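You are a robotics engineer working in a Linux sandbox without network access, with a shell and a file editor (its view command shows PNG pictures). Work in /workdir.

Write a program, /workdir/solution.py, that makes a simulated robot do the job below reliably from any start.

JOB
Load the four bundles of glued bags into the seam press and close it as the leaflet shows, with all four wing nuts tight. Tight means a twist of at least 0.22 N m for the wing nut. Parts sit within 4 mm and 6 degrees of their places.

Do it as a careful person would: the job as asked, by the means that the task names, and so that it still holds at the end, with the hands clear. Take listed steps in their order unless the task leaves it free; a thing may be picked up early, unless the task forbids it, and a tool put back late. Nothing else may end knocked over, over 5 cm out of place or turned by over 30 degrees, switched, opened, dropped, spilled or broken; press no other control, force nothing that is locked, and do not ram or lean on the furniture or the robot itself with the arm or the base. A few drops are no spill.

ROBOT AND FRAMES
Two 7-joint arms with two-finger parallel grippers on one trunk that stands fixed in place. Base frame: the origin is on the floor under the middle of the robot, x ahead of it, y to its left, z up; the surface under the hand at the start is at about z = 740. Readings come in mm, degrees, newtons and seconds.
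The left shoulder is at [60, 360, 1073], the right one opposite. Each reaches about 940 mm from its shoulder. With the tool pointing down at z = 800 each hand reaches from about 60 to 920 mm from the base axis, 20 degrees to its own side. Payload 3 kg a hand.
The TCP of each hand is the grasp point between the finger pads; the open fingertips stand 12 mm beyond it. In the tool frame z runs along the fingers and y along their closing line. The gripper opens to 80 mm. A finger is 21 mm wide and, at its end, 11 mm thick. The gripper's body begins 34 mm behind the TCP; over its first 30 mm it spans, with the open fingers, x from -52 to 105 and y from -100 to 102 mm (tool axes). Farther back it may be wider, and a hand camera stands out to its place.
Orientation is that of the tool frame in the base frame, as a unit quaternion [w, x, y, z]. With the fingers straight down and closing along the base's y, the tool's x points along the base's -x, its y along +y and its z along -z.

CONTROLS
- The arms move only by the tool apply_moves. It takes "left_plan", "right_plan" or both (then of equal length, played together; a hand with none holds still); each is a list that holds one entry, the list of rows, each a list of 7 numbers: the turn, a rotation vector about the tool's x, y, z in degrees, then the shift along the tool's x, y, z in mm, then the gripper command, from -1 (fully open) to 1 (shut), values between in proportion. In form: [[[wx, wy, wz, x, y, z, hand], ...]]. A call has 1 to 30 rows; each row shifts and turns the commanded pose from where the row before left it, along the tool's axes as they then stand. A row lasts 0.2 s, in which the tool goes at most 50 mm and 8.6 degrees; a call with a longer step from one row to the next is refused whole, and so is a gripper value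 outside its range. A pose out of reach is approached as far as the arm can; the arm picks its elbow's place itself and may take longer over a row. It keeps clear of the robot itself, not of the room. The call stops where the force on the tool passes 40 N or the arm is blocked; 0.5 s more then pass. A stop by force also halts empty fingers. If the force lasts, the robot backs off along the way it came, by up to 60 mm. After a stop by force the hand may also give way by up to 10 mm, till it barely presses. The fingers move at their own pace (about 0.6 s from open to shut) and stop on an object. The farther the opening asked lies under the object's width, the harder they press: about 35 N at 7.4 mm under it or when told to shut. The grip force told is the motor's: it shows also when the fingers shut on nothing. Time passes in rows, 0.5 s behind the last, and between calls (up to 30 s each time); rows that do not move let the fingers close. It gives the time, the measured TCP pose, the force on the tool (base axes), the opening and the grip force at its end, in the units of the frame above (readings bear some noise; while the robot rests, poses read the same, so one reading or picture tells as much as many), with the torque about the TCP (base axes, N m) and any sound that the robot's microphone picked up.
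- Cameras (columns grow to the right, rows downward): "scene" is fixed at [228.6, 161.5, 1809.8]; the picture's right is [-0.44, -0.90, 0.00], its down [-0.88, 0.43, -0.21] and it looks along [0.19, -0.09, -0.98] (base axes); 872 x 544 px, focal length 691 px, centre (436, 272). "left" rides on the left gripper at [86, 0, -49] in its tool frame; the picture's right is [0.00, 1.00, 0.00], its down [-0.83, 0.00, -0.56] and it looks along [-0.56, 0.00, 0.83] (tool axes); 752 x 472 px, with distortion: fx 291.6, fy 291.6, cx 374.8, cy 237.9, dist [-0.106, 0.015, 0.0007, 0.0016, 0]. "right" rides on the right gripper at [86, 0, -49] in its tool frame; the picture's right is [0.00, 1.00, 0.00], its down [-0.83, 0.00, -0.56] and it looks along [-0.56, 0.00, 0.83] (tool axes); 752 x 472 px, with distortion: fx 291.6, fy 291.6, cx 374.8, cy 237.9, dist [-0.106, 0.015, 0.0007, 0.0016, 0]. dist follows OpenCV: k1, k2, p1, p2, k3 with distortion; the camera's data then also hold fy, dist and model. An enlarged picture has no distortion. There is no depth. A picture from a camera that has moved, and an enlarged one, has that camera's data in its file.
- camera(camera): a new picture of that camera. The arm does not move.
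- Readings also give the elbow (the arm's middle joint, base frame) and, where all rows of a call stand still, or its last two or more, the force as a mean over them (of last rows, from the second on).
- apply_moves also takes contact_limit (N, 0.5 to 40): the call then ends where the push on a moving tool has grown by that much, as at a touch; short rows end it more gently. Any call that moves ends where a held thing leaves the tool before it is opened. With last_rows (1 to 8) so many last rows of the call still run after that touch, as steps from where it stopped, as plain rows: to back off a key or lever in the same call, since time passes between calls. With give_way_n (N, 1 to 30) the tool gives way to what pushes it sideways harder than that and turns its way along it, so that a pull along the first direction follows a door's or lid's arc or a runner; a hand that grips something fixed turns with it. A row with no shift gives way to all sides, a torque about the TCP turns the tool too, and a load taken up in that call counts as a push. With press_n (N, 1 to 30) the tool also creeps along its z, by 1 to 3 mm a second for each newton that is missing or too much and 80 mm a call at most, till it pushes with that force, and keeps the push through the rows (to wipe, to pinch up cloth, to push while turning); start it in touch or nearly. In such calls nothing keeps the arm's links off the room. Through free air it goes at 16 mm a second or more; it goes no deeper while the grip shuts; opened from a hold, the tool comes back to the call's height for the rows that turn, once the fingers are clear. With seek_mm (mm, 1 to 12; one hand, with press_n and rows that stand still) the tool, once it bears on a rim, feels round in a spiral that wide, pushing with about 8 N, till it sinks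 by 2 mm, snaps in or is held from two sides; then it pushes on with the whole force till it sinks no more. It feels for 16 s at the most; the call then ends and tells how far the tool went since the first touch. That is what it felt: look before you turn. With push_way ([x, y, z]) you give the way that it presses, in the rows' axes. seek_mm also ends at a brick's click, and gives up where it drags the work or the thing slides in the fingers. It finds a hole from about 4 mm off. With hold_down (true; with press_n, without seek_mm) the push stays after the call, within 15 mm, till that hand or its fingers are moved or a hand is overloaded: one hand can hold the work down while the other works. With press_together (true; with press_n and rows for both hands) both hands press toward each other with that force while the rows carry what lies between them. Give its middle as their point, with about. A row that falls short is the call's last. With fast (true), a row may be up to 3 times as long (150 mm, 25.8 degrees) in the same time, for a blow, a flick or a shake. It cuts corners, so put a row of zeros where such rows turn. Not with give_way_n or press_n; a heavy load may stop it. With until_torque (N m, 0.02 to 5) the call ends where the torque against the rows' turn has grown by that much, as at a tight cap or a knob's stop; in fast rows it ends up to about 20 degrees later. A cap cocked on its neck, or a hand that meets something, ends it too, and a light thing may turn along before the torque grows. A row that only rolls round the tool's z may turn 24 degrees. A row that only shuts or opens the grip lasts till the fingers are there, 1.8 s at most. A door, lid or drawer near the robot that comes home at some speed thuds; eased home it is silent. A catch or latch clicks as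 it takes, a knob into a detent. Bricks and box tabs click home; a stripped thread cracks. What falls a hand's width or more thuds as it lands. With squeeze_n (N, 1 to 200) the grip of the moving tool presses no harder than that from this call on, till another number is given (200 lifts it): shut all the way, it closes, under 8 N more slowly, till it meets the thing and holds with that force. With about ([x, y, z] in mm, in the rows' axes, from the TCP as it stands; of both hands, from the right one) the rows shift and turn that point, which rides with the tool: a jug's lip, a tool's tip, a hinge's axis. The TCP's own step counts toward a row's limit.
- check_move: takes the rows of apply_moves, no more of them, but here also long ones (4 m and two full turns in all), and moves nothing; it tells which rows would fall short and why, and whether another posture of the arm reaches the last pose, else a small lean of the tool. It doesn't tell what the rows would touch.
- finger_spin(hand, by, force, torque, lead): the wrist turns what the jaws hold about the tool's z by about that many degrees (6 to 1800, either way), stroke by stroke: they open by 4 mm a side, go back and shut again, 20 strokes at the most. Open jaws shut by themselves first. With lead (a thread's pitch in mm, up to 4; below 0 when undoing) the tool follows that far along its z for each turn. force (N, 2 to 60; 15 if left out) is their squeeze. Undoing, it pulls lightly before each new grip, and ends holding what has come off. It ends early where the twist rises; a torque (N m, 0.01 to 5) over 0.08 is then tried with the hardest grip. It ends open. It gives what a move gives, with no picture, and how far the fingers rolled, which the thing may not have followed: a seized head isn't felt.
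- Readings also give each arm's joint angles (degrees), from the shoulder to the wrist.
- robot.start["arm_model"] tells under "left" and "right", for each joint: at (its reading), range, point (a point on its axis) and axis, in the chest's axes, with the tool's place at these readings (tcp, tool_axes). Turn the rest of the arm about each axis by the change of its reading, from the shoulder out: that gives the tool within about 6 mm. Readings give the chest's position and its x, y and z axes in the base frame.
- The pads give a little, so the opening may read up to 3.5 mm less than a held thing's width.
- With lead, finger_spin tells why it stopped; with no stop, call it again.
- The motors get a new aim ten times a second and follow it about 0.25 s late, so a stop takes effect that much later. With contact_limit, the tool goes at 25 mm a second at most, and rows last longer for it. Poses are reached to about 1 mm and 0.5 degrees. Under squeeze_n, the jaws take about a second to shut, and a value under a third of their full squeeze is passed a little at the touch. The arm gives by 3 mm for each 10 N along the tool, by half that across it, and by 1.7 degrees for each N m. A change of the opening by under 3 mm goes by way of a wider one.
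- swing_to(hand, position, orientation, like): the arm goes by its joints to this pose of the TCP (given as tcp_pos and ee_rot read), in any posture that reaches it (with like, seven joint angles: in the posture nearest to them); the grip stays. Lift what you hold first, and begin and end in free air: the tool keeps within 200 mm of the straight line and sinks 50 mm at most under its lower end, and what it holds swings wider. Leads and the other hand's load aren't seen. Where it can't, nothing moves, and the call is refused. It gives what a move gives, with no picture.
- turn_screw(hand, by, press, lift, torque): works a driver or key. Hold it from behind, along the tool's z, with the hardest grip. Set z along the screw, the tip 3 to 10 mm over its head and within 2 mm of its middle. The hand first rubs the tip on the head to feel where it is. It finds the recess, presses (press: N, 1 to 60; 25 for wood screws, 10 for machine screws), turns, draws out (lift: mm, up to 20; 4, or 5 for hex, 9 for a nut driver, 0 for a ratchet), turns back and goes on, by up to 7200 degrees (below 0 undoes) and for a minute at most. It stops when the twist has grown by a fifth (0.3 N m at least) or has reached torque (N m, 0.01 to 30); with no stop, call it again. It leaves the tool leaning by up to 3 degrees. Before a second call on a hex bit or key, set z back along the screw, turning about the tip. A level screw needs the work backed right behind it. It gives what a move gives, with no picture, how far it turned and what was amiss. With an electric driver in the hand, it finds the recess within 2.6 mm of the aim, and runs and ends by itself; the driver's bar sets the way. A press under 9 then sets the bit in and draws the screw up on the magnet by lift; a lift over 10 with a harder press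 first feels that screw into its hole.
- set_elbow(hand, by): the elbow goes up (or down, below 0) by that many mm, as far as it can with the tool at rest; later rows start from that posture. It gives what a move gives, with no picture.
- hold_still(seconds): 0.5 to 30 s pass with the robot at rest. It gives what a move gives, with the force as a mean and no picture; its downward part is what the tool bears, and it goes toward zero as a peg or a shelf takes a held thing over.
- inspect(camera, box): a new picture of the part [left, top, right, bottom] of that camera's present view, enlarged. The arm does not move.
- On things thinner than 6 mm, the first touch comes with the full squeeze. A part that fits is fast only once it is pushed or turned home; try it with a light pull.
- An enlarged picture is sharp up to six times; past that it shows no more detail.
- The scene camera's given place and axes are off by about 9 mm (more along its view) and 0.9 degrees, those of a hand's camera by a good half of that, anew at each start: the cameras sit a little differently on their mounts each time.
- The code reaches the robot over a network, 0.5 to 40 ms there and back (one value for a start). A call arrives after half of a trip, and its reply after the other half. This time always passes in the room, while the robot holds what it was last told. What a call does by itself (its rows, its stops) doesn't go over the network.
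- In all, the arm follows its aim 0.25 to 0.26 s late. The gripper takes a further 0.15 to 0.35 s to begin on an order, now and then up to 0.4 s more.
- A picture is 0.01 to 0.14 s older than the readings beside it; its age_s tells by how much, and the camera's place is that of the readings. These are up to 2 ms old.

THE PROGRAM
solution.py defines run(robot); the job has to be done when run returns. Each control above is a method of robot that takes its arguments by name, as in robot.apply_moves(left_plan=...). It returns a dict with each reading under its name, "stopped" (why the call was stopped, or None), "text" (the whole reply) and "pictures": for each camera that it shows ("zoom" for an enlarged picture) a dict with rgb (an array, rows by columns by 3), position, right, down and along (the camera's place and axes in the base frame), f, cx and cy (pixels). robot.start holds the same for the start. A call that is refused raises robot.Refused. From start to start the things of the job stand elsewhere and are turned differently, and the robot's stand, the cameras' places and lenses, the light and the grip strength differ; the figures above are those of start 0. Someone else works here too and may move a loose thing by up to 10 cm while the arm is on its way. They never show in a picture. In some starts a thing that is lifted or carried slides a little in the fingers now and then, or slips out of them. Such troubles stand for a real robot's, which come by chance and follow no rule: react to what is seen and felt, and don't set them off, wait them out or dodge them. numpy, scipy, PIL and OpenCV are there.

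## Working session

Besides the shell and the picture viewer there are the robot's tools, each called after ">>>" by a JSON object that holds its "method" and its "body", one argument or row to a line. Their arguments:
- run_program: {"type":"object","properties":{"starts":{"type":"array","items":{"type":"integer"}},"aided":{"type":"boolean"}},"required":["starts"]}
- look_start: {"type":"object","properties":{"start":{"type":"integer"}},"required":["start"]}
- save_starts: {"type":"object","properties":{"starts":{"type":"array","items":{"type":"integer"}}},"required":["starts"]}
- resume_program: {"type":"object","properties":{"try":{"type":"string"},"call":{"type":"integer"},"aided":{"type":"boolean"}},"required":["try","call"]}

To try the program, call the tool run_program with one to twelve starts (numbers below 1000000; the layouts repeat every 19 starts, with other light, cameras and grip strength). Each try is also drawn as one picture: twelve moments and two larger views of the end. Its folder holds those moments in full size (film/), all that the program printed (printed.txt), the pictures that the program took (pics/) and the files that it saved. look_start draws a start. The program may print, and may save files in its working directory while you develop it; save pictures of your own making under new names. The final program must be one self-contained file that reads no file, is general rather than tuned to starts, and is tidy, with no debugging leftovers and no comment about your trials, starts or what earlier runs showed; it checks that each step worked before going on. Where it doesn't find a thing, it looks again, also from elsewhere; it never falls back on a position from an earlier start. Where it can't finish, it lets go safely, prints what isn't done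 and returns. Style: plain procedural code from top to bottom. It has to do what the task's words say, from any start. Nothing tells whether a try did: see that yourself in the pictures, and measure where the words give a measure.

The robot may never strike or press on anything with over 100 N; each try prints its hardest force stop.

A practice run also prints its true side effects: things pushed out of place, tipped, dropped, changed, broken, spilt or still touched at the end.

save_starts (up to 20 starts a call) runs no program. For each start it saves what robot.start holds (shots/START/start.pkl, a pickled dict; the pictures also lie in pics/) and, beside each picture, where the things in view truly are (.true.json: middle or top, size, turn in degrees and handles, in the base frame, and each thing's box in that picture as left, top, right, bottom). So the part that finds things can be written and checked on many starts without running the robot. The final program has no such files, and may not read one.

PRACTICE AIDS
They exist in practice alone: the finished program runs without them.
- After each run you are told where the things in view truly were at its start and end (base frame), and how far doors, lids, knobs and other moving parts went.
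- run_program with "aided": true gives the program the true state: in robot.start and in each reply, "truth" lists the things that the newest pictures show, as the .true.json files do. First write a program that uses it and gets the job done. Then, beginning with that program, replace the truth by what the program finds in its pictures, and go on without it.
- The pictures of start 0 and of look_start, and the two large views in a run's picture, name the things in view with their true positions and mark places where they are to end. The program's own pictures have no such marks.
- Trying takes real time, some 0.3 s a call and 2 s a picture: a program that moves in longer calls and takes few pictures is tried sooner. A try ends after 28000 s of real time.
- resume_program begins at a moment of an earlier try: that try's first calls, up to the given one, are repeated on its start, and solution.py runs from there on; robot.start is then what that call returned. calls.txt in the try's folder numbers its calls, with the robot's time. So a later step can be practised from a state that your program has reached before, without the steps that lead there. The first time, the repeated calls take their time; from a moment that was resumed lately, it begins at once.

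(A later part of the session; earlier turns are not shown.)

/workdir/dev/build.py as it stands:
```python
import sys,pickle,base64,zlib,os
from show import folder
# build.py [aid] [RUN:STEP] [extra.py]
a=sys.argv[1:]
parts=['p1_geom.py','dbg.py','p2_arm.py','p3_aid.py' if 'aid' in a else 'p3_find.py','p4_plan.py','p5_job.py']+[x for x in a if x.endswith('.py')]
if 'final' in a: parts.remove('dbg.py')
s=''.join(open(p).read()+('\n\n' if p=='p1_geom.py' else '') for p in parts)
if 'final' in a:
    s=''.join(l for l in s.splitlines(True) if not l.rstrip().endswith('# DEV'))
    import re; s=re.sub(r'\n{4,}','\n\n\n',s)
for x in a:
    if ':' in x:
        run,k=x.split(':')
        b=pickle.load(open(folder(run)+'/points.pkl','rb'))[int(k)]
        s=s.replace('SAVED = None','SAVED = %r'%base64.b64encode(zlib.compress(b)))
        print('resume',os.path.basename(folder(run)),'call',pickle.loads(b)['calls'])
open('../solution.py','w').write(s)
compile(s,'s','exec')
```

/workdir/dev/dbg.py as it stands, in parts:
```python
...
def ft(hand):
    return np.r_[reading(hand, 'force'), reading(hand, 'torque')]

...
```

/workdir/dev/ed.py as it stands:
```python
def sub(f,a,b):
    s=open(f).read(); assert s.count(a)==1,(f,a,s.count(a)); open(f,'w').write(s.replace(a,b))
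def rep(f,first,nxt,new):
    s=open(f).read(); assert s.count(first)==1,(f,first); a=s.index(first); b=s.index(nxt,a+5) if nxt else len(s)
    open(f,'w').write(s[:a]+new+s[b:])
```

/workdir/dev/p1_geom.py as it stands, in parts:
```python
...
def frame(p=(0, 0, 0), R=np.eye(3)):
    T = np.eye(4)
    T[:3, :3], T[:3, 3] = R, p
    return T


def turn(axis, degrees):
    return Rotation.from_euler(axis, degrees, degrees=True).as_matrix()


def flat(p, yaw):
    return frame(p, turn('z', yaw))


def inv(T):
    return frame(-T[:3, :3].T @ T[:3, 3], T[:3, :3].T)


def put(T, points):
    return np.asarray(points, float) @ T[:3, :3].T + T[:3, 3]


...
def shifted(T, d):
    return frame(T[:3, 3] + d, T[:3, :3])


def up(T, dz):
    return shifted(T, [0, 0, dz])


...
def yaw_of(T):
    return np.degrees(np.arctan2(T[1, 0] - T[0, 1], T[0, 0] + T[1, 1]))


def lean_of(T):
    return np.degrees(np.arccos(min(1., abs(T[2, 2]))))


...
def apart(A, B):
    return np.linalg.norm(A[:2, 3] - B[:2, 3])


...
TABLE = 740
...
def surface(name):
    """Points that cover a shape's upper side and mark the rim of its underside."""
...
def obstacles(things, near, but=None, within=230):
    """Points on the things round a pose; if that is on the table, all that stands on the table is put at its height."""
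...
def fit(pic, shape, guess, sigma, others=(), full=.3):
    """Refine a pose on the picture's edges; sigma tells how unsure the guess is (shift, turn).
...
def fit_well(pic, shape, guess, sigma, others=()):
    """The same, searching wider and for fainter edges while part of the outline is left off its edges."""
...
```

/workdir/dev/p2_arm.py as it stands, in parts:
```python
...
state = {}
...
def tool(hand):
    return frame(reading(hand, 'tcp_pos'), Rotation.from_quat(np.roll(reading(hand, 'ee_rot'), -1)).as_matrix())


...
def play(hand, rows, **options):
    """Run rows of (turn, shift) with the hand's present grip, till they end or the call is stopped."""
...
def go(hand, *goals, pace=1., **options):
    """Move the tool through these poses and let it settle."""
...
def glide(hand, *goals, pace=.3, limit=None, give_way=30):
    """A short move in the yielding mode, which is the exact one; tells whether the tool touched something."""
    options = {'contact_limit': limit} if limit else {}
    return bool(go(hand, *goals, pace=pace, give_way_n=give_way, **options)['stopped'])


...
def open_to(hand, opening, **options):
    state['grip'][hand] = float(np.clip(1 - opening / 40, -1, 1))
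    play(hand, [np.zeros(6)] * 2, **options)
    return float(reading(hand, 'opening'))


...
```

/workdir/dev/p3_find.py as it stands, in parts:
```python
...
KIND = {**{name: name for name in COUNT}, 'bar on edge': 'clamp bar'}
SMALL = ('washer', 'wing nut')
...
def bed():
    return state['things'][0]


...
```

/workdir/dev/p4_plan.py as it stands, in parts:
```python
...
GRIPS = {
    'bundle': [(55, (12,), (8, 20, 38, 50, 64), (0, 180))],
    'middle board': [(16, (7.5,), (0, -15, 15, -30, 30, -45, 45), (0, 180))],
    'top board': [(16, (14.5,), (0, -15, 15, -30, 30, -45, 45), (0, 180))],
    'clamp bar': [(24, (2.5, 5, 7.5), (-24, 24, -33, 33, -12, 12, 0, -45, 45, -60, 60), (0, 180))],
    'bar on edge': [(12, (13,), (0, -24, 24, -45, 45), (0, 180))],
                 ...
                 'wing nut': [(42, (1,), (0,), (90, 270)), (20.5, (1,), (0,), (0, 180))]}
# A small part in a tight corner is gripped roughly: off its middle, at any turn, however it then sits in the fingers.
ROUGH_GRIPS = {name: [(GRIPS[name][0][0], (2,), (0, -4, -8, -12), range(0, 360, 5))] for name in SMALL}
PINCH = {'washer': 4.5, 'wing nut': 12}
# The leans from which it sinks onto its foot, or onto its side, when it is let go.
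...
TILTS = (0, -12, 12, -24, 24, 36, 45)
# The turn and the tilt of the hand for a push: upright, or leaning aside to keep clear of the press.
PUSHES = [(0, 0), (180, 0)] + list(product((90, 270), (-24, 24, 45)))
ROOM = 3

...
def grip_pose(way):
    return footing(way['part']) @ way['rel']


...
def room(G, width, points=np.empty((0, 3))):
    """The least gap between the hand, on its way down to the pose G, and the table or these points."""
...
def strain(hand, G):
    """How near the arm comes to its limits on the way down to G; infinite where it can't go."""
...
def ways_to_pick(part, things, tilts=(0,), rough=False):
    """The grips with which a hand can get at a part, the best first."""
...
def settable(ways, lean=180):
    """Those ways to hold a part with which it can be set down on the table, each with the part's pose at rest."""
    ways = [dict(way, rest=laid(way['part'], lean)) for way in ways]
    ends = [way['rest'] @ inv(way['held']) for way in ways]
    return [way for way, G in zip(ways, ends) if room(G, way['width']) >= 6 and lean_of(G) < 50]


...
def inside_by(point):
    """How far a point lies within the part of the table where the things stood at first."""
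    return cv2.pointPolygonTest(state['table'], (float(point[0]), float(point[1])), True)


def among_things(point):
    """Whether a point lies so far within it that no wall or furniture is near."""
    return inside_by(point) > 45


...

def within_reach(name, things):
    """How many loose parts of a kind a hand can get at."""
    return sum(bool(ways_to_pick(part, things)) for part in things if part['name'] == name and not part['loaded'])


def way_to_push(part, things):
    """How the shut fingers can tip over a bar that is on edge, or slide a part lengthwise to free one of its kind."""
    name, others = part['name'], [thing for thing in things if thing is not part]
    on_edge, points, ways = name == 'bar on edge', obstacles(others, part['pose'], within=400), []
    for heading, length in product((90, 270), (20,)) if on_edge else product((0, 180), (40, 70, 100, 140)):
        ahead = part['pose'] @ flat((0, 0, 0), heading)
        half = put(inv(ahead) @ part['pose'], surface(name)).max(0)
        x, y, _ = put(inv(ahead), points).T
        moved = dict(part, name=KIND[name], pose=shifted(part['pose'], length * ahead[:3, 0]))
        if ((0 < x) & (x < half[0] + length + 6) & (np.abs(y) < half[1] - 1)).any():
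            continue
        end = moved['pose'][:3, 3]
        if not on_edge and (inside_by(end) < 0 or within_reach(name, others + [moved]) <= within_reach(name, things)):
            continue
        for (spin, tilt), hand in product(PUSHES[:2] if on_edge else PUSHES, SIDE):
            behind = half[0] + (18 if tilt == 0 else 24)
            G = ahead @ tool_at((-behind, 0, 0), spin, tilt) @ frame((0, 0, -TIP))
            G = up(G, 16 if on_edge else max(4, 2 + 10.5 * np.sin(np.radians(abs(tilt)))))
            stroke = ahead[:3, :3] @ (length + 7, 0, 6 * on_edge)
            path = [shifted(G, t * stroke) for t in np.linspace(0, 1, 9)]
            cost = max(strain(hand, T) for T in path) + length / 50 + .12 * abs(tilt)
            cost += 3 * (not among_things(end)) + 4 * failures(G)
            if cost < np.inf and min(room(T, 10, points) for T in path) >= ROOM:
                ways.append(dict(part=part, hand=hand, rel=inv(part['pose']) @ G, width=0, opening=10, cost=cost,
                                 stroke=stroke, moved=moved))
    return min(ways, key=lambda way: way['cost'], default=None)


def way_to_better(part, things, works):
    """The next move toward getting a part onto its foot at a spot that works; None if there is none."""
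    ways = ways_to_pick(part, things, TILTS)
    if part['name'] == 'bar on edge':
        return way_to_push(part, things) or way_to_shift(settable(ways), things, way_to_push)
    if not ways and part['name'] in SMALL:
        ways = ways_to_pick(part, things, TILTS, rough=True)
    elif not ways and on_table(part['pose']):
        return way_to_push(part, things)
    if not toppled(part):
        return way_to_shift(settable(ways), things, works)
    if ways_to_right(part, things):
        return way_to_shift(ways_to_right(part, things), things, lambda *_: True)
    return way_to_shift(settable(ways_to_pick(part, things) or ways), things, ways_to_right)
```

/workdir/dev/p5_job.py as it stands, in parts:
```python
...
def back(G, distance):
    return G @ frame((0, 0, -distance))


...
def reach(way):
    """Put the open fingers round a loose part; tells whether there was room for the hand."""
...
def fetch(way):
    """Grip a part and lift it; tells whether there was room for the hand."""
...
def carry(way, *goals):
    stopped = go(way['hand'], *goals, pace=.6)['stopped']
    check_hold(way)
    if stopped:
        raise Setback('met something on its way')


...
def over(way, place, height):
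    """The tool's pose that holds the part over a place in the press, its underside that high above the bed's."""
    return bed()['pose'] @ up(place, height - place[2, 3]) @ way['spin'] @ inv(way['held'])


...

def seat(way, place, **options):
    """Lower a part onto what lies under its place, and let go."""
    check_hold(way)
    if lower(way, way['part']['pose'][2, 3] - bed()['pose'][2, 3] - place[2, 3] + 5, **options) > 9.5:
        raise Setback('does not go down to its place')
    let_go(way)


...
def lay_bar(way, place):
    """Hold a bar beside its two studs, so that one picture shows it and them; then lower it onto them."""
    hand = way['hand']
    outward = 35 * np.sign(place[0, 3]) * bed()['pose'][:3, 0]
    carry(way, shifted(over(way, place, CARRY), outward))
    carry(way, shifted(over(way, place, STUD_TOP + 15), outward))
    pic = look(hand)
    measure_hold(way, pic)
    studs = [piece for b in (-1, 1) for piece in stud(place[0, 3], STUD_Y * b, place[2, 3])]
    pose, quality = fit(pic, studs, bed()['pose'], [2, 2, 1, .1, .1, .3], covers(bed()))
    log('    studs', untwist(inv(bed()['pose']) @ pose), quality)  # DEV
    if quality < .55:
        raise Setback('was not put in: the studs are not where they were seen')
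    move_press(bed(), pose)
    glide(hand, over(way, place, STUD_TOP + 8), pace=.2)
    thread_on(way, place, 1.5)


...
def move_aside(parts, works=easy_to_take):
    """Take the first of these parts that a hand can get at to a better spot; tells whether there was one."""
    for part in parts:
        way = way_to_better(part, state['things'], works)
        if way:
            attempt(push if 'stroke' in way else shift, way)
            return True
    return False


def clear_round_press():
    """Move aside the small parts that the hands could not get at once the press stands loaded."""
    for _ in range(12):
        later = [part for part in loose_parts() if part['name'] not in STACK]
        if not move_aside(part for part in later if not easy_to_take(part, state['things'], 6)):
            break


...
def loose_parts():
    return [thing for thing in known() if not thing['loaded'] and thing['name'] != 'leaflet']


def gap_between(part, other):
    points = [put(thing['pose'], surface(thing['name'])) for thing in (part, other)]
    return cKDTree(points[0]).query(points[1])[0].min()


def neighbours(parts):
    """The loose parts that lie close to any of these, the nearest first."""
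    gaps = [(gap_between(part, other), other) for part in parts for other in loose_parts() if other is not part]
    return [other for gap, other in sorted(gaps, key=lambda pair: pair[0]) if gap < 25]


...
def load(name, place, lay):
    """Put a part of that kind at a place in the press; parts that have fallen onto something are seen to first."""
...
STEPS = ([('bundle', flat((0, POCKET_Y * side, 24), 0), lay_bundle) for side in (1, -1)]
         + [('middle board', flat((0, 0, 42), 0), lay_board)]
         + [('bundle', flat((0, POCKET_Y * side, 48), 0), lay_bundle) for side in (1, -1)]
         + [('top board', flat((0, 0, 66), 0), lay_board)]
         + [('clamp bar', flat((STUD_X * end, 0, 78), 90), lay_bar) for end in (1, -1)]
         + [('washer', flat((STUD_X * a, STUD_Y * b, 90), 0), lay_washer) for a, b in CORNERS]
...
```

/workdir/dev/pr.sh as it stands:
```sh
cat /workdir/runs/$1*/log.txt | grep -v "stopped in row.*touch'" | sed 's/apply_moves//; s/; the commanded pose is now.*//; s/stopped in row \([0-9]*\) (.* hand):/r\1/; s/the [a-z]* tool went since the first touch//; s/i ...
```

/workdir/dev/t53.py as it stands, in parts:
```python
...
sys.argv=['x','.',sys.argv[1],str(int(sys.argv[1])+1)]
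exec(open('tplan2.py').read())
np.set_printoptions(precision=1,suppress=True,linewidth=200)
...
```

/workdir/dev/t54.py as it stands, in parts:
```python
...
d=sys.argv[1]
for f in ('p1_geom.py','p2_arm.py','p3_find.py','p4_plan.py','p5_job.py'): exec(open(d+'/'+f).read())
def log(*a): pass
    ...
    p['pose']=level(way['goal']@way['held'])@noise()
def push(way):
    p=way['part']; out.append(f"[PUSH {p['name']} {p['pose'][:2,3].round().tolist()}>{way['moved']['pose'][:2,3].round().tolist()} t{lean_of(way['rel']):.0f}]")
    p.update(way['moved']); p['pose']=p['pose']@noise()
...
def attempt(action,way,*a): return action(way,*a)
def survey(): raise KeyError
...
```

>>> {"method": "resume_program", "body": {
  "try": "051_start95",
  "call": 179
}}

```text
start 95: the program ran to its end; ended at 409 s after 92 calls; force stops 0; side effects: none; picture: runs/052_start95/film.png
truly, at the start (base frame, mm): press bed middle [400.0, 74.0, 794.0], turned -89.0 degrees; glued sleeve bundle middle [327.0, -224.0, 749.0], turned 99.0 degrees; glued sleeve bundle middle [410.0, -185.0, 749.0], turned -90.0 degrees; thin middle board middle [352.0, 367.0, 748.0], turned -91.0 degrees; glued sleeve bundle middle [482.0, -154.0, 749.0], turned -90.0 degrees; glued sleeve bundle middle [576.0, -181.0, 749.0], turned -90.0 degrees; green top board middle [562.0, 428.0, 756.0], turned -98.0 degrees; clamp bar middle [513.0, 90.0, 746.0], turned 0.0 degrees; clamp bar middle [586.0, -10.0, 746.0], turned 21.0 degrees; thick washer middle [655.0, 36.0, 744.0], turned -62.0 degrees; thick washer middle [630.0, 179.0, 744.0], turned -171.0 degrees; thick washer middle [289.0, -89.0, 744.0], turned -67.0 degrees; thick washer middle [662.0, 231.0, 744.0], turned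 87.0 degrees; wing nut middle [531.0, 228.0, 751.0], turned 117.0 degrees; wing nut middle [572.0, 157.0, 751.0], turned 147.0 degrees; wing nut middle [269.0, 88.0, 751.0], turned 80.0 degrees
truly, at the end (base frame, mm): press bed middle [400.0, 74.0, 794.0], turned -89.0 degrees; glued sleeve bundle middle [327.0, -224.0, 749.0], turned 99.0 degrees; glued sleeve bundle middle [410.0, -185.0, 749.0], turned -90.0 degrees; thin middle board middle [352.0, 367.0, 748.0], turned -91.0 degrees; glued sleeve bundle middle [482.0, -154.0, 749.0], turned -90.0 degrees; glued sleeve bundle middle [363.0, 73.0, 773.0], turned -89.0 degrees; green top board middle [562.0, 428.0, 756.0], turned -98.0 degrees; clamp bar middle [580.0, 99.0, 746.0], turned 90.0 degrees; clamp bar middle [597.0, -24.0, 746.0], turned 20.0 degrees; thick washer middle [655.0, 36.0, 744.0], turned -62.0 degrees; thick washer middle [630.0, 179.0, 744.0], turned -171.0 degrees; thick washer middle [541.0, -39.0, 744.0], turned -67.0 degrees; thick washer middle [662.0, 231.0, 744.0], turned 87.0 degrees; wing nut middle [531.0, 228.0, 751.0], turned 117.0 degrees; wing nut middle [572.0, 157.0, 751.0], turned 147.0 degrees; wing nut middle [564.0, -120.0, 751.0], turned 22.0 degrees
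real 315 MB 160 cpu 15
Not done: 3 x bundle to put in, 1 x middle board to put in, 1 x top board to put in, 2 x clamp bar to put in, 4 x washer to put in, 4 x wing nut to put in, 4 x wing nut to tighten.
```

```bash
cd /workdir/dev; bash pr.sh 052_start95 170 | grep -v -E "\] (spot)" | head -70
```

```text
[180 271s] SHIFT to [ 552.04 -120.78 755.92] 12.0 part lean 0.0
[180 271s] FETCH wing nut left [298.77 21.38 740.59] rel [-2.74 7.52 15.92] -73.59 12.0 open 51.53 cost 2.27
[185 282s] press left [-0.7 0.14 -0.19 0.05 0.02 0.1 ] 0.94
[186 282s] fit left wing nut [-0.75 -1.21 0.54 -0.02 -0.01 0.02] 0.77
[186 282s] gap 8.66
[188 288s] fit left wing nut [-0.77 1.09 0.06 -0. -0. -0.01] 0.76
[190 293s] opening 17.7 [-0.5 -0.6 -0.9 0.01 -0.02 0. ]
[195 306s] left 2.9
[203 317s] press left [ 0.42 -0.46 -1.21 0.02 0.11 0.18] 0.88
[209 317s] survey left {} 0
[215 326s] survey right {} 0
[215 326s] moved True
[215 326s] nut now [ 564.43 -120.78 739.97] 22.86
[222 338s] fit right clamp bar [ 0.44 0.84 -0.15 -0.01 0. 0.05] 0.99
[224 343s] touch True [-0.58 1.62 1.35] [ 0.4 0. 0. -0.02 -0.02 0.03]
[225 344s] pressed [-0.48 1.72 1.35] [-1.8 -0.8 4.9 -0.02 0. -0.06]
[226 346s] dragged [11.72 1.82 1.25] [-2. -0.2 5.5 -0.03 -0.02 -0.01]
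[228 349s] fit right clamp bar [ -2.49 -11.65 1.49 -0. 0.02 -0. ] 1.0
[229 349s] fit right clamp bar [ 1.64 -0.52 1.32 -0.02 0.02 -0.01] 0.99
[229 349s] RESULT 0 (12, 0, 0) [11.79 1.7 1.49] -0.0 1.0
[235 355s] fit right clamp bar [ 0.01 1.09 -0.79 -0.03 -0.01 0.08] 1.0
[237 360s] touch True [ 0.34 -0.02 0.41] [-0.7 -0.4 0.3 -0.02 0.04 0.01]
[238 361s] pressed [ 0.44 -0.02 0.41] [-1.8 -0.2 4.3 -0.02 0.05 -0.01]
[239 364s] dragged [-10.26 -0.02 1.31] [ 1.7 -0.6 4.4 0.03 -0.01 -0.02]
[241 366s] fit right clamp bar [ 2.84 6.34 -0.63 -0.02 -0.01 -0.1 ] 0.98
[242 366s] fit right clamp bar [-1.38 -4.62 -0.26 0. -0.01 -0.08] 0.98
[242 366s] RESULT -24 (-12, 0, 0) [-7.19 0.31 -0.26] -0.08 0.98
[248 374s] fit right clamp bar [ 0.42 0.73 -0.69 0. 0. 0.22] 1.0
[249 376s] * ['the right wrist leant on something, up to 5 N']
[250 379s] touch True [ 0.9 -0.07 2.79] [ 0.5 -0.3 0.4 -0.03 0. 0.03]
[251 380s] pressed [1. 0.03 2.69] [-1.8 -1.6 4.6 0. 0.03 0.04]
[252 381s] * ['right hand out of reach, approached as far as the arm can: row 6 (row 6: the arm is stretched; short by 1.0 mm and 0.0 degrees)']
[252 381s] dragged [10.8 0.53 2.39] [-0.6 1.2 4.1 0.01 -0.01 -0.03]
[254 384s] fit right clamp bar [-2.12 -6.69 -0.53 0.01 0. -0.22] 1.0
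[255 384s] fit right clamp bar [ 2.04 4.51 -0.52 -0. -0. -0.21] 1.0
[255 384s] RESULT 45 (12, 0, 0) [ 7.01 0.35 -0.53] -0.22 1.0
[261 391s] fit right clamp bar [ 0.06 0.9 0.1 0.01 0.02 -0. ] 1.0
[263 396s] touch True [-0.34 0.13 2. ] [ 0.1 -1.5 0.6 -0.02 -0.02 0.03]
[264 397s] pressed [0.16 0.43 1.9 ] [-3.1 -1.5 9. -0.04 0.03 0.01]
[265 399s] dragged [ 1.56 -18.17 2. ] [ 0.7 3.4 7.6 0.01 -0.04 0.06]
[267 402s] fit right clamp bar [-14.95 4.72 -0.54 0.01 0.05 -0.51] 1.0
[268 402s] fit right clamp bar [ 3.69 -2.16 -0.38 0.01 0.01 -0.5 ] 1.0
[268 402s] RESULT 24 (0, -20, 0) [ 0.76 -15.66 -0.54] -0.51 1.0
real 315 MB 160 cpu 15
Not done: 3 x bundle to put in, 1 x middle board to put in, 1 x top board to put in, 2 x clamp bar to put in, 4 x washer to put in, 4 x wing nut to put in, 4 x wing nut t
```

```bash
cd /workdir/dev; export OMP_NUM_THREADS=1; python - <<'E'
from ed import *
s=open('p4_plan.py').read()
a=s.index("# A small part in a tight corner"); b=s.index("PINCH = {")
s=s[:a]+"""# In a tight corner, a small part is gripped off its middle and at any turn, however it then sits in the fingers.
# The fingertips are set on top of a larger one, to drag it, and beside a bar that is on edge, to tip it over.
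ROUGH_GRIPS = {name: [(GRIPS[name][0][0], (2,), (0, -4, -8, -12), range(0, 360, 5)) if name in SMALL else
                      (0, (16,), (24, -24), (90, 270)) if name == 'bar on edge' else
                      (0, (surface(name)[:, 2].max() + 2,), (0,), range(0, 360, 15))] for name in GRIPS}
"""+s[b:]
a=s.index("# The turn and the tilt of the hand for a push"); b=s.index("ROOM = 3")
s=s[:a]+s[b:]
a=s.index("def within_reach("); b=s.index("def way_to_better(")
s=s[:a]+'''def within_reach(name, things):
    """How many loose parts of a kind a hand can get at."""
    loose = [part for part in things if part['name'] == name and not part['loaded']]
    return sum(bool(ways_to_pick(part, things, (0, 24))) for part in loose)


def way_to_slide(part, things):
    """How the fingertips can tip over a bar that is on edge, or drag a part so that one more of its kind is free."""
    name, pose, others = part['name'], part['pose'], [thing for thing in things if thing is not part]
    on_edge, points = name == 'bar on edge', obstacles(others, pose, within=400)
    ways = ways_to_pick(part, things, (0,) if on_edge else TILTS, rough=True)
    near, half, free = put(inv(pose), points)[:, :2], surface(name).max(0)[:2], within_reach(name, things)
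    steps = [(0, 27, 0), (0, -27, 0)] if on_edge else [
        length * turn('z', heading)[:, 0] for length in (35, 65, 100, 140) for heading in range(0, 360, 30)]
    for step in sorted(np.array(steps), key=lambda step: not among_things(put(pose, step))):
        shares, stroke = np.linspace(0, 1, 11), pose[:3, :3] @ step + (0, 0, 6 * on_edge)
        moved = dict(part, name=KIND[name], pose=pose @ frame(step))
        if any((np.abs(near - t * step[:2]) < half - 1).all(1).any() for t in shares[1:]):
            continue
        outward = inside_by(put(pose, step)) < min(0, inside_by(pose[:3, 3]) - 10)
        if not on_edge and (outward or within_reach(name, others + [moved]) <= free):
            continue
        for way in [way for way in ways if way['rel'][:3, 3] @ step <= 0][:30]:
            path = [shifted(grip_pose(way), t * stroke) for t in shares]
            if all(strain(way['hand'], G) < np.inf and room(G, 10, points) >= ROOM for G in path):
                return dict(way, stroke=stroke, moved=moved)


'''+s[b:]
s=s.replace('way_to_push','way_to_slide')
open('p4_plan.py','w').write(s)
s=open('p5_job.py').read()
a=s.index("def push(way):"); b=s.index("def seat(")
s=s[:a]+'''def slide(way):
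    """Tip a bar over, or drag a part by bearing on it, and look where it has come to lie."""
    hand, part = way['hand'], way['part']
    log('SLIDE', way['stroke'])  # DEV
    if reach(way):
        start = tool(hand)
        if part['name'] == 'bar on edge':
            stopped = glide(hand, shifted(start, way['stroke']), pace=.1, limit=12)
        else:
            bearing_on_it = dict(press_n=6, push_way=(-start[2, :3]).tolist())
            play(hand, [np.zeros(6)] * 5, **bearing_on_it)
            log('  pressed', (tool(hand) - start)[:3, 3], ft(hand))  # DEV
            stopped = go(hand, shifted(tool(hand), way['stroke']), pace=.1, **bearing_on_it)['stopped']
        state['failed'] += [start] if stopped else []
        log('  pushed', (tool(hand) - start)[:3, 3], ft(hand))  # DEV
        glide(hand, back(tool(hand), 30), pace=.2)
        part.update(way['moved'], lost=True)
        survey()


'''+s[b:]
s=s.replace("attempt(push if","attempt(slide if")
open('p5_job.py','w').write(s)
for f in ('tplan2.py','tplan3.py','t54.py'):
    s=open(f).read().replace('def push(','def slide('); open(f,'w').write(s)
E
grep -n "push" p*.py | cut -c1-160; time python t54.py . 5 20 25 33 38 40 44 47 53 54 58
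```

```text
p5_job.py:253:            bearing_on_it = dict(press_n=6, push_way=(-start[2, :3]).tolist())
p5_job.py:258:        log('  pushed', (tool(hand) - start)[:3, 3], ft(hand))  # DEV
p5_job.py:363:    """Feel round for the stud, and push the part onto it."""
5 ok <clamp bar to [345, -140] gap 5 > [PUSH clamp bar [345, -140]>[374, -159] t36] [clamp bar [374, -158]>[400, -200] t36] c
20 ok <clamp bar to [502, 196] gap 6 > [PUSH clamp bar [502, 196]>[505, 231] t36] [clamp bar [505, 230]>[540, 260] t24] c
25 ok <clamp bar to [385, 161] gap 14 > [PUSH clamp bar [385, 161]>[450, 158] t36] [clamp bar [449, 157]>[460, 200] t12] c
33 ok <clamp bar to [502, 3] gap 15 > [PUSH clamp bar [502, 3]>[511, -61] t24] [clamp bar [511, -62]>[580, -20] t24] c
38 ok <clamp bar to [536, 82] gap 17 > [PUSH clamp bar [536, 82]>[564, 60] t12] [clamp bar [563, 61]>[580, 40] t24] c
40 FAIL <clamp bar to [307, 213] gap 19 >
44 FAIL <clamp bar to [276, -18] gap 6 >
47 ok <clamp bar to [507, 49] gap 12 > [PUSH clamp bar [507, 49]>[517, 83] t24] [clamp bar [517, 84]>[540, 160] t24] c
53 ok <clamp bar to [257, 49] gap 15 > [PUSH clamp bar [257, 49]>[260, -51] t45] [clamp bar [259, -51]>[360, -200] t24] c
54 ok <clamp bar to [353, 180] gap 9 > [PUSH clamp bar [353, 180]>[370, 243] t24] c
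58 FAIL <clamp bar to [259, 169] gap 12 >/workdir/dev/t54.py:58: RuntimeWarning: invalid value encountered in arccos
  p=way['part']; T=way['goal']@way['held']; was=toppled(p); lean=np.degrees(np.arccos(T[2,2]))

real	1m3.065s
user	1m2.218s
sys	0m0.208s
```

```bash
cd /workdir/dev; export OMP_NUM_THREADS=1; python - <<'E'
from ed import *
s=open('p4_plan.py').read()
a=s.index("def way_to_slide("); b=s.index("def way_to_better(")
s=s[:a]+'''def way_to_slide(part, things):
    """How the fingertips can tip over a bar that is on edge, or drag a part so that one more of its kind is free."""
    name, pose, others = part['name'], part['pose'], [thing for thing in things if thing is not part]
    on_edge, points, shares = name == 'bar on edge', obstacles(others, pose, within=400), np.linspace(0, 1, 11)
    ways, slides = ways_to_pick(part, things, (0,) if on_edge else TILTS, rough=True), []
    near, half, free = put(inv(pose), points)[:, :2], surface(name).max(0)[:2], within_reach(name, things)
    for length, heading in product((27,), (90, 270)) if on_edge else product((35, 65, 100, 140), range(0, 360, 30)):
        step = length * turn('z', heading)[:, 0]
        moved, end = dict(part, name=KIND[name], pose=pose @ frame(step)), put(pose, step)
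        if any((np.abs(near - t * step[:2]) < half - 1).all(1).any() for t in shares[1:]):
            continue
        outward = inside_by(end) < min(0, inside_by(pose[:3, 3]) - 10)
        if not on_edge and (outward or within_reach(name, others + [moved]) <= free):
            continue
        stroke = end - pose[:3, 3] + (0, 0, 6 * on_edge)
        for way in [way for way in ways if way['rel'][:2, 3] @ step[:2] <= 0][:30]:
            path = [shifted(grip_pose(way), t * stroke) for t in shares]
            if all(strain(way['hand'], G) < np.inf and room(G, 10, points) >= ROOM for G in path):
                cost = way['cost'] + length / 30 + 3 * (not among_things(end))
                slides.append(dict(way, stroke=stroke, moved=moved, cost=cost))
                break
    return min(slides, key=lambda way: way['cost'], default=None)


'''+s[b:]
open('p4_plan.py','w').write(s)
E
time python t54.py . 5 20 25 33 38 47 53 54 2>&1 | grep -v -i warn; grep -l "edge" x*.py; cat $(grep -l edge x*.py | tail -1) | head -50; grep -h STEP /workdir/runs/051_start95/log.txt | tr '\n' ' '
```

```text
5 ok <clamp bar to [345, -140] gap 5 > [PUSH clamp bar [345, -140]>[374, -159] t36] [clamp bar [374, -158]>[400, -200] t36] c
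  p=way['part']; T=way['goal']@way['held']; was=toppled(p); lean=np.degrees(np.arccos(T[2,2]))
20 ok <clamp bar to [502, 196] gap 6 > [PUSH clamp bar [502, 196]>[505, 231] t36] [clamp bar [505, 230]>[540, 260] t24] c
25 ok <clamp bar to [385, 161] gap 14 > [PUSH clamp bar [385, 161]>[420, 216] t24] [clamp bar [419, 215]>[440, 220] t36] c7
33 ok <clamp bar to [502, 3] gap 15 > [PUSH clamp bar [502, 3]>[511, -61] t24] [clamp bar [511, -62]>[580, -20] t24] c
38 ok <clamp bar to [536, 82] gap 17 > [PUSH clamp bar [536, 82]>[564, 60] t12] [clamp bar [563, 61]>[580, 40] t24] c
47 ok <clamp bar to [507, 49] gap 12 > [PUSH clamp bar [507, 49]>[533, 73] t24] [clamp bar [532, 74]>[580, 20] t24] c
53 ok <clamp bar to [257, 49] gap 15 > [PUSH clamp bar [257, 49]>[260, -51] t45] [clamp bar [259, -51]>[360, -200] t24] c
54 ok <clamp bar to [353, 180] gap 9 > [PUSH clamp bar [353, 180]>[336, 243] t24] c
Traceback (most recent call last):
  File "/workdir/dev/t54.py", line 79, in <module>
    cv2.imwrite('/workdir/pics/a.png',np.vstack([np.hstack(ims[i:i+4]) for i in range(0,len(ims),4)]))
                                      ~~~~~~~~~^^^^^^^^^^^^^^^^^^^^^^^^^^^^^^^^^^^^^^^^^^^^^^^^^^^^^^
ValueError: need at least one array to concatenate
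x13.py

def do_job():
    get_ready(); choose_first_pocket(); checkpoint(0)
    for trial, (out, high) in enumerate(((3, 10), (5, 25), (2, 3), (7, 35))):
        bars = [p for p in loose_parts() if p['name'] == 'clamp bar']
        way = min((w for b in bars for w in ways_to_pick(b, state['things']) if w['hand'] == 'right'), key=lambda w: w['cost'])
        part = way['part']
        fetch(way)
        base = max((p for p in loose_parts() if p['name'] == 'bundle'), key=lambda p: p['pose'][0, 3])
        side = np.sign(base['pose'][0, 1])
        G = min((base['pose'] @ flat((0, side * (27.3 + out), 18 + high), s) @ inv(way['held']) for s in (0, 180)), key=lambda G: strain('right', G))
        carry(way, up(G, 110), G)
        open_to('right', 80)
        go('right', up(G, 100))
        part['lost'] = True
        survey()
        log('RESULT', part['name'], part['lost'], part['pose'][:3, 3], lean_of(part['pose']))
        if part['name'] == 'bar on edge': break
    checkpoint(1)
    for _ in range(4):
        if part['name'] != 'bar on edge': break
        move_aside([part]) or move_aside(neighbours([part]))
        log('RESULT', part['name'], part['lost'], part['pose'][:3, 3], lean_of(part['pose']))
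[72 79s] STEP 0 [179 271s] STEP 1 [202 312s] STEP 2 [228 359s] STEP 3 [251 401s] STEP 4 [272 438s] STEP 5 [298 480s] STEP 6 [321 520s] STEP 7 [344 560s] STEP 8 [369 598s] STEP 9 [395 640s] STEP 10 [423 689s] STEP 11 [451 734s] STEP 12 [517 902s] STEP 13 [590 1074s] STEP 14 [660 1227s] STEP 15 
real	1m57.751s
user	1m49.188s
sys	0m0.424s
```

```bash
cd /workdir/dev; export OMP_NUM_THREADS=1; cat > x17.py <<'E'

def do_job():
    name, place, lay = STEPS[6]
    log('loaded', load(name, place, lay))
    bar = [p for p in loose_parts() if p['name'] == 'clamp bar'][0]
    goal = flat((585, 55, TABLE), yaw_of(bed()['pose']))
    ways = settable(ways_to_pick(bar, state['things']))
    ways = [dict(w, goal=goal @ flat((0, 0, 0), s) @ inv(w['held'])) for w in ways for s in (0, 180)]
    way = min(ways, key=lambda w: w['cost'] + strain(w['hand'], w['goal']))
    attempt(shift, way)
    stroke = np.array([-83., 0, 0])
    points = obstacles(state['things'], bar['pose'], bar, 400)
    ways = [w for w in ways_to_pick(bar, state['things'], TILTS, rough=True)
            if all(strain(w['hand'], G) < np.inf and room(G, 10, points) >= ROOM for G in [shifted(grip_pose(w), t * stroke) for t in np.linspace(0, 1, 9)])]
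    attempt(slide, dict(ways[0], stroke=stroke, moved=dict(bar, pose=shifted(bar['pose'], stroke))))
    log('RESULT', bar['pose'][:3, 3], yaw_of(bar['pose']), gap_between(bar, bed()))
    name, place, lay = STEPS[7]
    log('loaded', load(name, place, lay))
    clear_round_press()
    for p in loose_parts(): log('RESULT', p['name'], p['pose'][:3, 3], lean_of(p['pose']))
E
python build.py 51.95:6 x17.py
```

```text
resume 051_start95 call 298
```

>>> {"method": "resume_program", "body": {
  "try": "051_start95",
  "call": 298
}}

```text
start 95: the program ran to its end; ended at 1159 s after 364 calls; force stops 0; side effects: none; picture: runs/053_start95/film.png
truly, at the start (base frame, mm): press bed middle [400.0, 74.0, 794.0], turned -89.0 degrees; glued sleeve bundle middle [327.0, -224.0, 749.0], turned 99.0 degrees; glued sleeve bundle middle [410.0, -185.0, 749.0], turned -90.0 degrees; thin middle board middle [352.0, 367.0, 748.0], turned -91.0 degrees; glued sleeve bundle middle [482.0, -154.0, 749.0], turned -90.0 degrees; glued sleeve bundle middle [576.0, -181.0, 749.0], turned -90.0 degrees; green top board middle [562.0, 428.0, 756.0], turned -98.0 degrees; clamp bar middle [513.0, 90.0, 746.0], turned 0.0 degrees; clamp bar middle [586.0, -10.0, 746.0], turned 21.0 degrees; thick washer middle [655.0, 36.0, 744.0], turned -62.0 degrees; thick washer middle [630.0, 179.0, 744.0], turned -171.0 degrees; thick washer middle [289.0, -89.0, 744.0], turned -67.0 degrees; thick washer middle [662.0, 231.0, 744.0], turned 87.0 degrees; wing nut middle [531.0, 228.0, 751.0], turned 117.0 degrees; wing nut middle [572.0, 157.0, 751.0], turned 147.0 degrees; wing nut middle [269.0, 88.0, 751.0], turned 80.0 degrees
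truly, at the end (base frame, mm): press bed middle [400.0, 74.0, 794.0], turned -89.0 degrees; thin middle board middle [401.0, 75.0, 790.0], turned -89.0 degrees; green top board middle [400.0, 74.0, 822.0], turned -89.0 degrees; clamp bar middle [399.0, 175.0, 824.0], turned 91.0 degrees; clamp bar middle [401.0, -26.0, 824.0], turned -89.0 degrees; thick washer middle [639.0, 40.0, 744.0], turned -62.0 degrees; thick washer middle [630.0, 179.0, 744.0], turned -171.0 degrees; thick washer middle [543.0, -63.0, 744.0], turned -67.0 degrees; thick washer middle [662.0, 231.0, 744.0], turned 87.0 degrees; wing nut middle [531.0, 228.0, 751.0], turned 117.0 degrees; wing nut middle [572.0, 157.0, 751.0], turned 147.0 degrees; wing nut middle [335.0, -121.0, 751.0], turned 160.0 degrees; wing nut middle [658.0, -162.0, 751.0], turned -153.0 degrees
The clamp bar was not put in: the studs are not where they were seen; looking again.
real 942 MB 178 cpu 201
Not done: 4 x washer to put in, 4 x wing nut to put in, 4 x wing nut to tighten.
```

```bash
cd /workdir/dev; bash pr.sh 053_start95 170 | grep -v -E "\] (spot|fit|press )" | head -90
```

```text
[299 479s] FETCH clamp bar left [579.74 97.77 740.02] rel [-24. 0. 14.5] 70.17 0.0 open 33.44 cost 0.42
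[304 487s] gap 9.0
[308 497s] opening 23.1 [ 0.6 -0.3 0. 0.01 -0.1 0.01]
[312 504s] in hand [-0.39 -0.52 -0.72 0.96 0.36 0.25] 0.95
[312 504s] studs [ 2.27 1.46 -0.32 -0.01 0.02 0.02] 0.91
[315 510s] hop [0. 0.] False -7.1 [ 0.8 1.1 -1.2 -0.01 -0.04 0. ]
[317 513s] left 4.41
[322 519s] loaded True
[322 519s] SHIFT to [585.66 22.01 754.5 ] 0.0 part lean 0.0
[322 519s] FETCH clamp bar left [587.06 -9.45 739.05] rel [-33. 0. 14.5] 12.07 0.0 open 28.21 cost 5.62
[327 526s] gap 4.27
[331 536s] opening 23.1 [-0.1 -0.5 1.1 0. 0. 0.03]
[335 546s] left 6.0
[338 550s] SLIDE [-83. 0. 0.]
[338 550s] FETCH clamp bar left [586.5 53.88 740. ] rel [ 0. 0. 29.23] 76.15 24.0 open 10 cost 3.11
[343 560s] gap 23.14
[347 570s] pressed [ 0.2 -0.1 -1.3] [-2.3 1.7 6. 0. -0.01 0.02]
[348 575s] pushed [-82.1 -0.2 -0.9] [ 1.3 -0.1 4.4 -0.02 -0.04 -0.03]
[363 582s] survey left {'wing nut': 1} 0
[368 601s] survey right {} 0
[368 601s] RESULT [517.16 54.43 738.36] 95.45 20.08
[368 601s] SHIFT to [540. -60. 757.23] 24.0 part lean 0.0
[368 601s] FETCH washer left [541.03 -39.21 739.36] rel [ 0. 0. 17.23] 33.82 24.0 open 30.1 cost 3.43
[375 620s] gap 8.29
[379 630s] opening 20.0 [-1. -0.5 -1. 0.01 0. -0.04]
[383 642s] left 5.1
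[395 662s] survey left {} 0
[411 671s] survey right {'wing nut': 1} 1
[421 700s] survey left {} 1
[432 715s] survey left {'wing nut': 1} 2
[439 733s] survey right {} 2
[445 747s] survey left {} 0
[459 750s] survey right {'washer': 1} 2
[466 767s] survey left {} 2
[466 767s] SLIDE [64.69 6.32 0. ]
[466 767s] FETCH clamp bar right [517.61 53.94 736.4 ] rel [ 0. 0. 29.23] -81.55 24.0 open 6.96 cost 6.73
[472 789s] gap 7.85
[476 800s] pressed [1.4 1. 0.4] [-2.1 -1.4 7.1 0.01 -0.03 0.03]
[477 804s] pushed [ 64.6 6.5 -11.6] [-1.9 1. 2.7 -0.01 0.01 -0.03]
[489 818s] survey left {} 0
[494 826s] survey right {} 0
[494 826s] SLIDE [ 37.27 -53.25 0. ]
[494 826s] FETCH clamp bar left [544.53 57.57 737.99] rel [ 0. 0. 26.] -98.04 0.0 open 8.08 cost 3.35
[500 848s] gap 4.76
[504 859s] pressed [ 0.5 1. -1.2] [-1.3 1.8 5.7 0.04 0.1 0.01]
[505 863s] pushed [ 36.5 -54.1 -1.9] [-0.3 1.3 6.9 0. 0.06 -0.03]
[519 873s] survey left {'wing nut': 1} 2
[524 891s] survey right {} 2
[524 891s] SHIFT to [ 561.87 -126.32 757.73] 24.0 part lean 0.0
[524 891s] FETCH clamp bar left [579.1 9.03 736.26] rel [-60. 0. 17.73] -1.42 24.0 open 29.49 cost 8.92
[530 904s] gap 5.85
[534 914s] opening 23.9 [-0.2 1. -1.3 -0.04 -0.01 0.01]
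[539 929s] left 6.4
[542 933s] FETCH clamp bar left [599.13 -82.15 740. ] rel [-24. 0. 14.5] -43.47 0.0 open 34 cost 0.77
[547 940s] gap 12.0
[551 950s] opening 23.0 [-0.5 0.1 1. -0.09 0.1 -0.04]
[555 957s] in hand [ 0.93 -0.64 0.06 0.04 0.34 0.2 ] 0.92
[555 957s] studs [ 0.4 2.47 0.11 -0.01 0. -0.11] 0.29
The clamp bar was not put in: the studs are not where they were seen; looking again.
[556 959s] pull 886.9 [-0.1 0.2 -0.7 0.01 0.06 -0.02]
[557 961s] pull 892.0 [-0.3 -0.2 -0.2 0. 0.02 0. ]
[560 970s] left 4.5
[578 982s] survey left {'wing nut': 1} 2
[583 1003s] survey right {} 2
[583 1003s] FETCH clamp bar right [600.15 -81.79 738.5 ] rel [-24. 0. 14.5] -21.07 0.0 open 34 cost 1.17
[589 1014s] gap 9.63
[593 1025s] opening 23.4 [-0.7 -0.7 -0.7 0. 0.03 0.04]
[597 1032s] in hand [ 0.13 0.17 0.58 -0.44 -0.08 0.06] 1.0
[597 1032s] studs [-0.31 1.16 -0.3 -0.01 -0. -0.04] 0.94
[600 1038s] hop [0. 0.] False -7.2 [-0.7 -0.3 -1. -0.03 0.02 0. ]
[602 1042s] left 4.02
[607 1047s] loaded True
[607 1047s] SHIFT to [ 340.17 -132. 757.23] 24.0 part lean 0.0
[607 1047s] FETCH wing nut left [300.59 22.42 739.59] rel [-3.11 11.59 17.23] -78.3 24.0 open 50.71 cost 4.29
[615 1068s] gap 9.64
[619 1079s] opening 26.7 [ 0.8 0.6 -0.5 0.01 0.02 0.01]
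[624 1095s] left 5.7
[636 1106s] survey left {} 0
[641 1113s] survey right {} 0
[641 1113s] SHIFT to [640. 40. 755.92] 12.0 part lean 0.0
[641 1113s] FETCH washer left [658.61 37.21 736.41] rel [ 0. 0. 15.92] 64.22 12.0 open 32 cost 1.56
[648 1127s] gap 16.09
[652 1136s] opening 20.8 [ 1.1 -0.7 -0.4 0.03 0.01 0.05]
[656 1147s] left 4.7
[659 1151s] RESULT wing nut [ 660.11 -161.81 736.84] 0.0
[659 1151s] RESULT wing nut [ 336.29 -119.59 739.77] 0.0
[659 1151s] RESULT wing nut [575.68 158.51 737.8 ] 0.0
[659 1151s] RESULT wing nut [533.08 228.93 738.24] 0.0
[659 1151s] RESULT washer [545.75 -62.02 737.2 ] 0.0
[659 1151s] RESULT washer [639.56 40.32 740. ] 0.0
```

```bash
cd /workdir/dev; export OMP_NUM_THREADS=1; python show.py 53.95 555 597 >/dev/null; bash pr.sh 053_start95 170 | grep -E "^\[(36[3-8]|38[4-9]|39.|4[0-6].) " | grep -v "spot" | head -40
```

```text
[363 582s] survey left {'wing nut': 1} 0
[368 601s] survey right {} 0
[368 601s] RESULT [517.16 54.43 738.36] 95.45 20.08
[368 601s] SHIFT to [540. -60. 757.23] 24.0 part lean 0.0
[368 601s] FETCH washer left [541.03 -39.21 739.36] rel [ 0. 0. 17.23] 33.82 24.0 open 30.1 cost 3.43
[391 662s] press left [ 1.59 0.59 0.26 -0.08 0.14 0.04] 0.92
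[395 662s] survey left {} 0
[411 671s] survey right {'wing nut': 1} 1
[421 700s] survey left {} 1
[425 715s] press left [ 0.45 0.84 1.25 -0.04 0.35 -0.05] 0.89
[432 715s] survey left {'wing nut': 1} 2
[439 733s] survey right {} 2
[443 747s] press left [ 0.3 -0.02 0.33 -0.06 0.27 -0. ] 0.91
[445 747s] survey left {} 0
[459 750s] survey right {'washer': 1} 2
[466 767s] survey left {} 2
[466 767s] SLIDE [64.69 6.32 0. ]
[466 767s] FETCH clamp bar right [517.61 53.94 736.4 ] rel [ 0. 0. 29.23] -81.55 24.0 open 6.96 cost 6.73
```

View /workdir/pics/a.png

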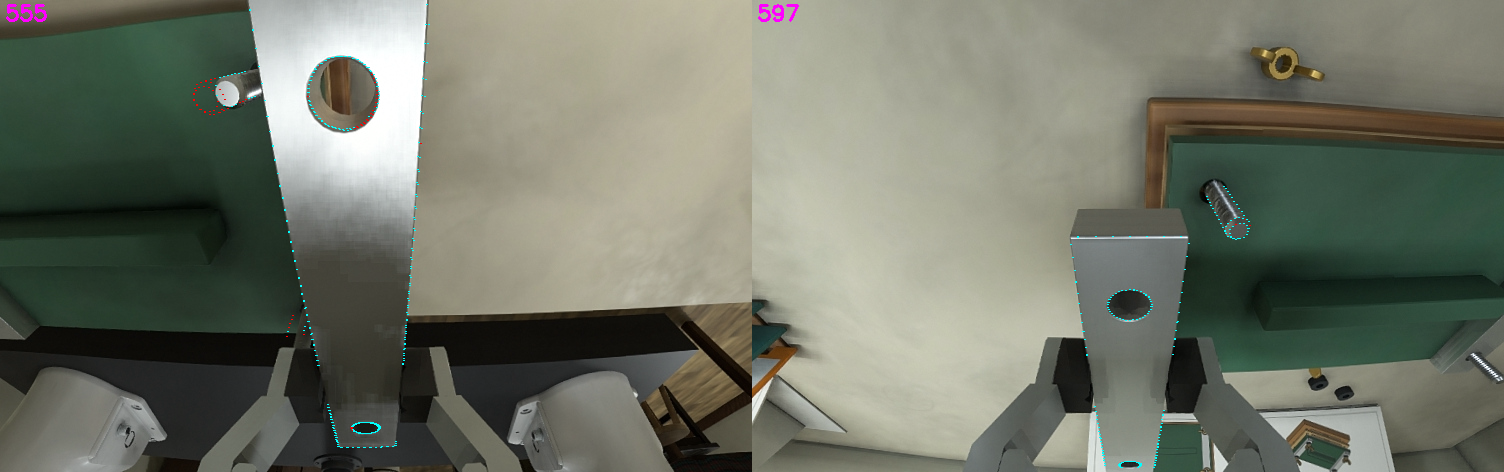

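```bash
cd /workdir/dev; export OMP_NUM_THREADS=1; python - <<'E'
from ed import *
sub('p5_job.py',"pose, quality = fit(pic, studs,","pose, quality = fit_well(pic, studs,")
sub('p5_job.py',"pace=.1, **bearing_on_it)","pace=.4, **bearing_on_it)")
E
cat > x18.py <<'E'

def do_job():
    bar = min(loose_parts(), key=lambda p: apart(p['pose'], frame((586, -10, 0))))
    bundle = min(loose_parts(), key=lambda p: apart(p['pose'], frame((482, -154, 0))))
    board = [p for p in loose_parts() if p['name'] == 'top board'][0]
    for part, stroke, tilt in ((bundle, (0, -65, 0), 0), (bar, (35, -80, 0), 24), (bar, (-35, 80, 0), 36), (board, (0, -35, 0), 0)):
        stroke = np.array(stroke, float); before = part['pose']
        points = obstacles(state['things'], part['pose'], part, 400)
        ways = [w for w in ways_to_pick(part, state['things'], (tilt,), rough=True)
                if all(strain(w['hand'], G) < np.inf and room(G, 10, points) >= ROOM for G in [shifted(grip_pose(w), t * stroke) for t in np.linspace(0, 1, 9)])]
        if ways:
            attempt(slide, dict(ways[0], stroke=stroke, moved=dict(part, pose=shifted(part['pose'], stroke))))
        log('RESULT', part['name'], len(ways), stroke, (part['pose'] - before)[:3, 3], yaw_of(part['pose']) - yaw_of(before))
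    for trial, (out, high) in enumerate(((3, 10), (5, 25), (2, 3), (7, 35))):
        bars = [p for p in loose_parts() if p['name'] == 'clamp bar']
        way = min((w for b in bars for w in ways_to_pick(b, state['things']) if w['hand'] == 'right'), key=lambda w: w['cost'])
        part = way['part']
        fetch(way)
        base = max((p for p in loose_parts() if p['name'] == 'bundle'), key=lambda p: p['pose'][0, 3])
        side = np.sign(base['pose'][0, 1])
        G = min((base['pose'] @ flat((0, side * (27.3 + out), 18 + high), s) @ inv(way['held']) for s in (0, 180)), key=lambda G: strain('right', G))
        carry(way, up(G, 110), G)
        open_to('right', 80)
        go('right', up(G, 100))
        part['lost'] = True
        survey()
        log('RESULT', part['name'], part['lost'], part['pose'][:3, 3], lean_of(part['pose']))
        if part['name'] == 'bar on edge': break
    for _ in range(4):
        if part['name'] != 'bar on edge': break
        move_aside([part]) or move_aside(neighbours([part]))
        log('RESULT', part['name'], part['lost'], part['pose'][:3, 3], lean_of(part['pose']))
E
python build.py 51.95:1 x18.py
```

```text
resume 051_start95 call 179
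```

>>> {"method": "resume_program", "body": {
  "try": "051_start95",
  "call": 179
}}

```text
start 95: the program ran to its end; ended at 663 s after 246 calls; force stops 1, the hardest at 40 N; side effects: none; picture: runs/054_start95/film.png
truly, at the start (base frame, mm): press bed middle [400.0, 74.0, 794.0], turned -89.0 degrees; glued sleeve bundle middle [327.0, -224.0, 749.0], turned 99.0 degrees; glued sleeve bundle middle [410.0, -185.0, 749.0], turned -90.0 degrees; thin middle board middle [352.0, 367.0, 748.0], turned -91.0 degrees; glued sleeve bundle middle [482.0, -154.0, 749.0], turned -90.0 degrees; glued sleeve bundle middle [576.0, -181.0, 749.0], turned -90.0 degrees; green top board middle [562.0, 428.0, 756.0], turned -98.0 degrees; clamp bar middle [513.0, 90.0, 746.0], turned 0.0 degrees; clamp bar middle [586.0, -10.0, 746.0], turned 21.0 degrees; thick washer middle [655.0, 36.0, 744.0], turned -62.0 degrees; thick washer middle [630.0, 179.0, 744.0], turned -171.0 degrees; thick washer middle [289.0, -89.0, 744.0], turned -67.0 degrees; thick washer middle [662.0, 231.0, 744.0], turned 87.0 degrees; wing nut middle [531.0, 228.0, 751.0], turned 117.0 degrees; wing nut middle [572.0, 157.0, 751.0], turned 147.0 degrees; wing nut middle [269.0, 88.0, 751.0], turned 80.0 degrees
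truly, at the end (base frame, mm): 
real 445 MB 171 cpu 68
Not done: 3 x bundle to put in, 1 x middle board to put in, 1 x top board to put in, 2 x clamp bar to put in, 4 x washer to put in, 4 x wing nut to put in, 4 x wing nut to tighten.
```

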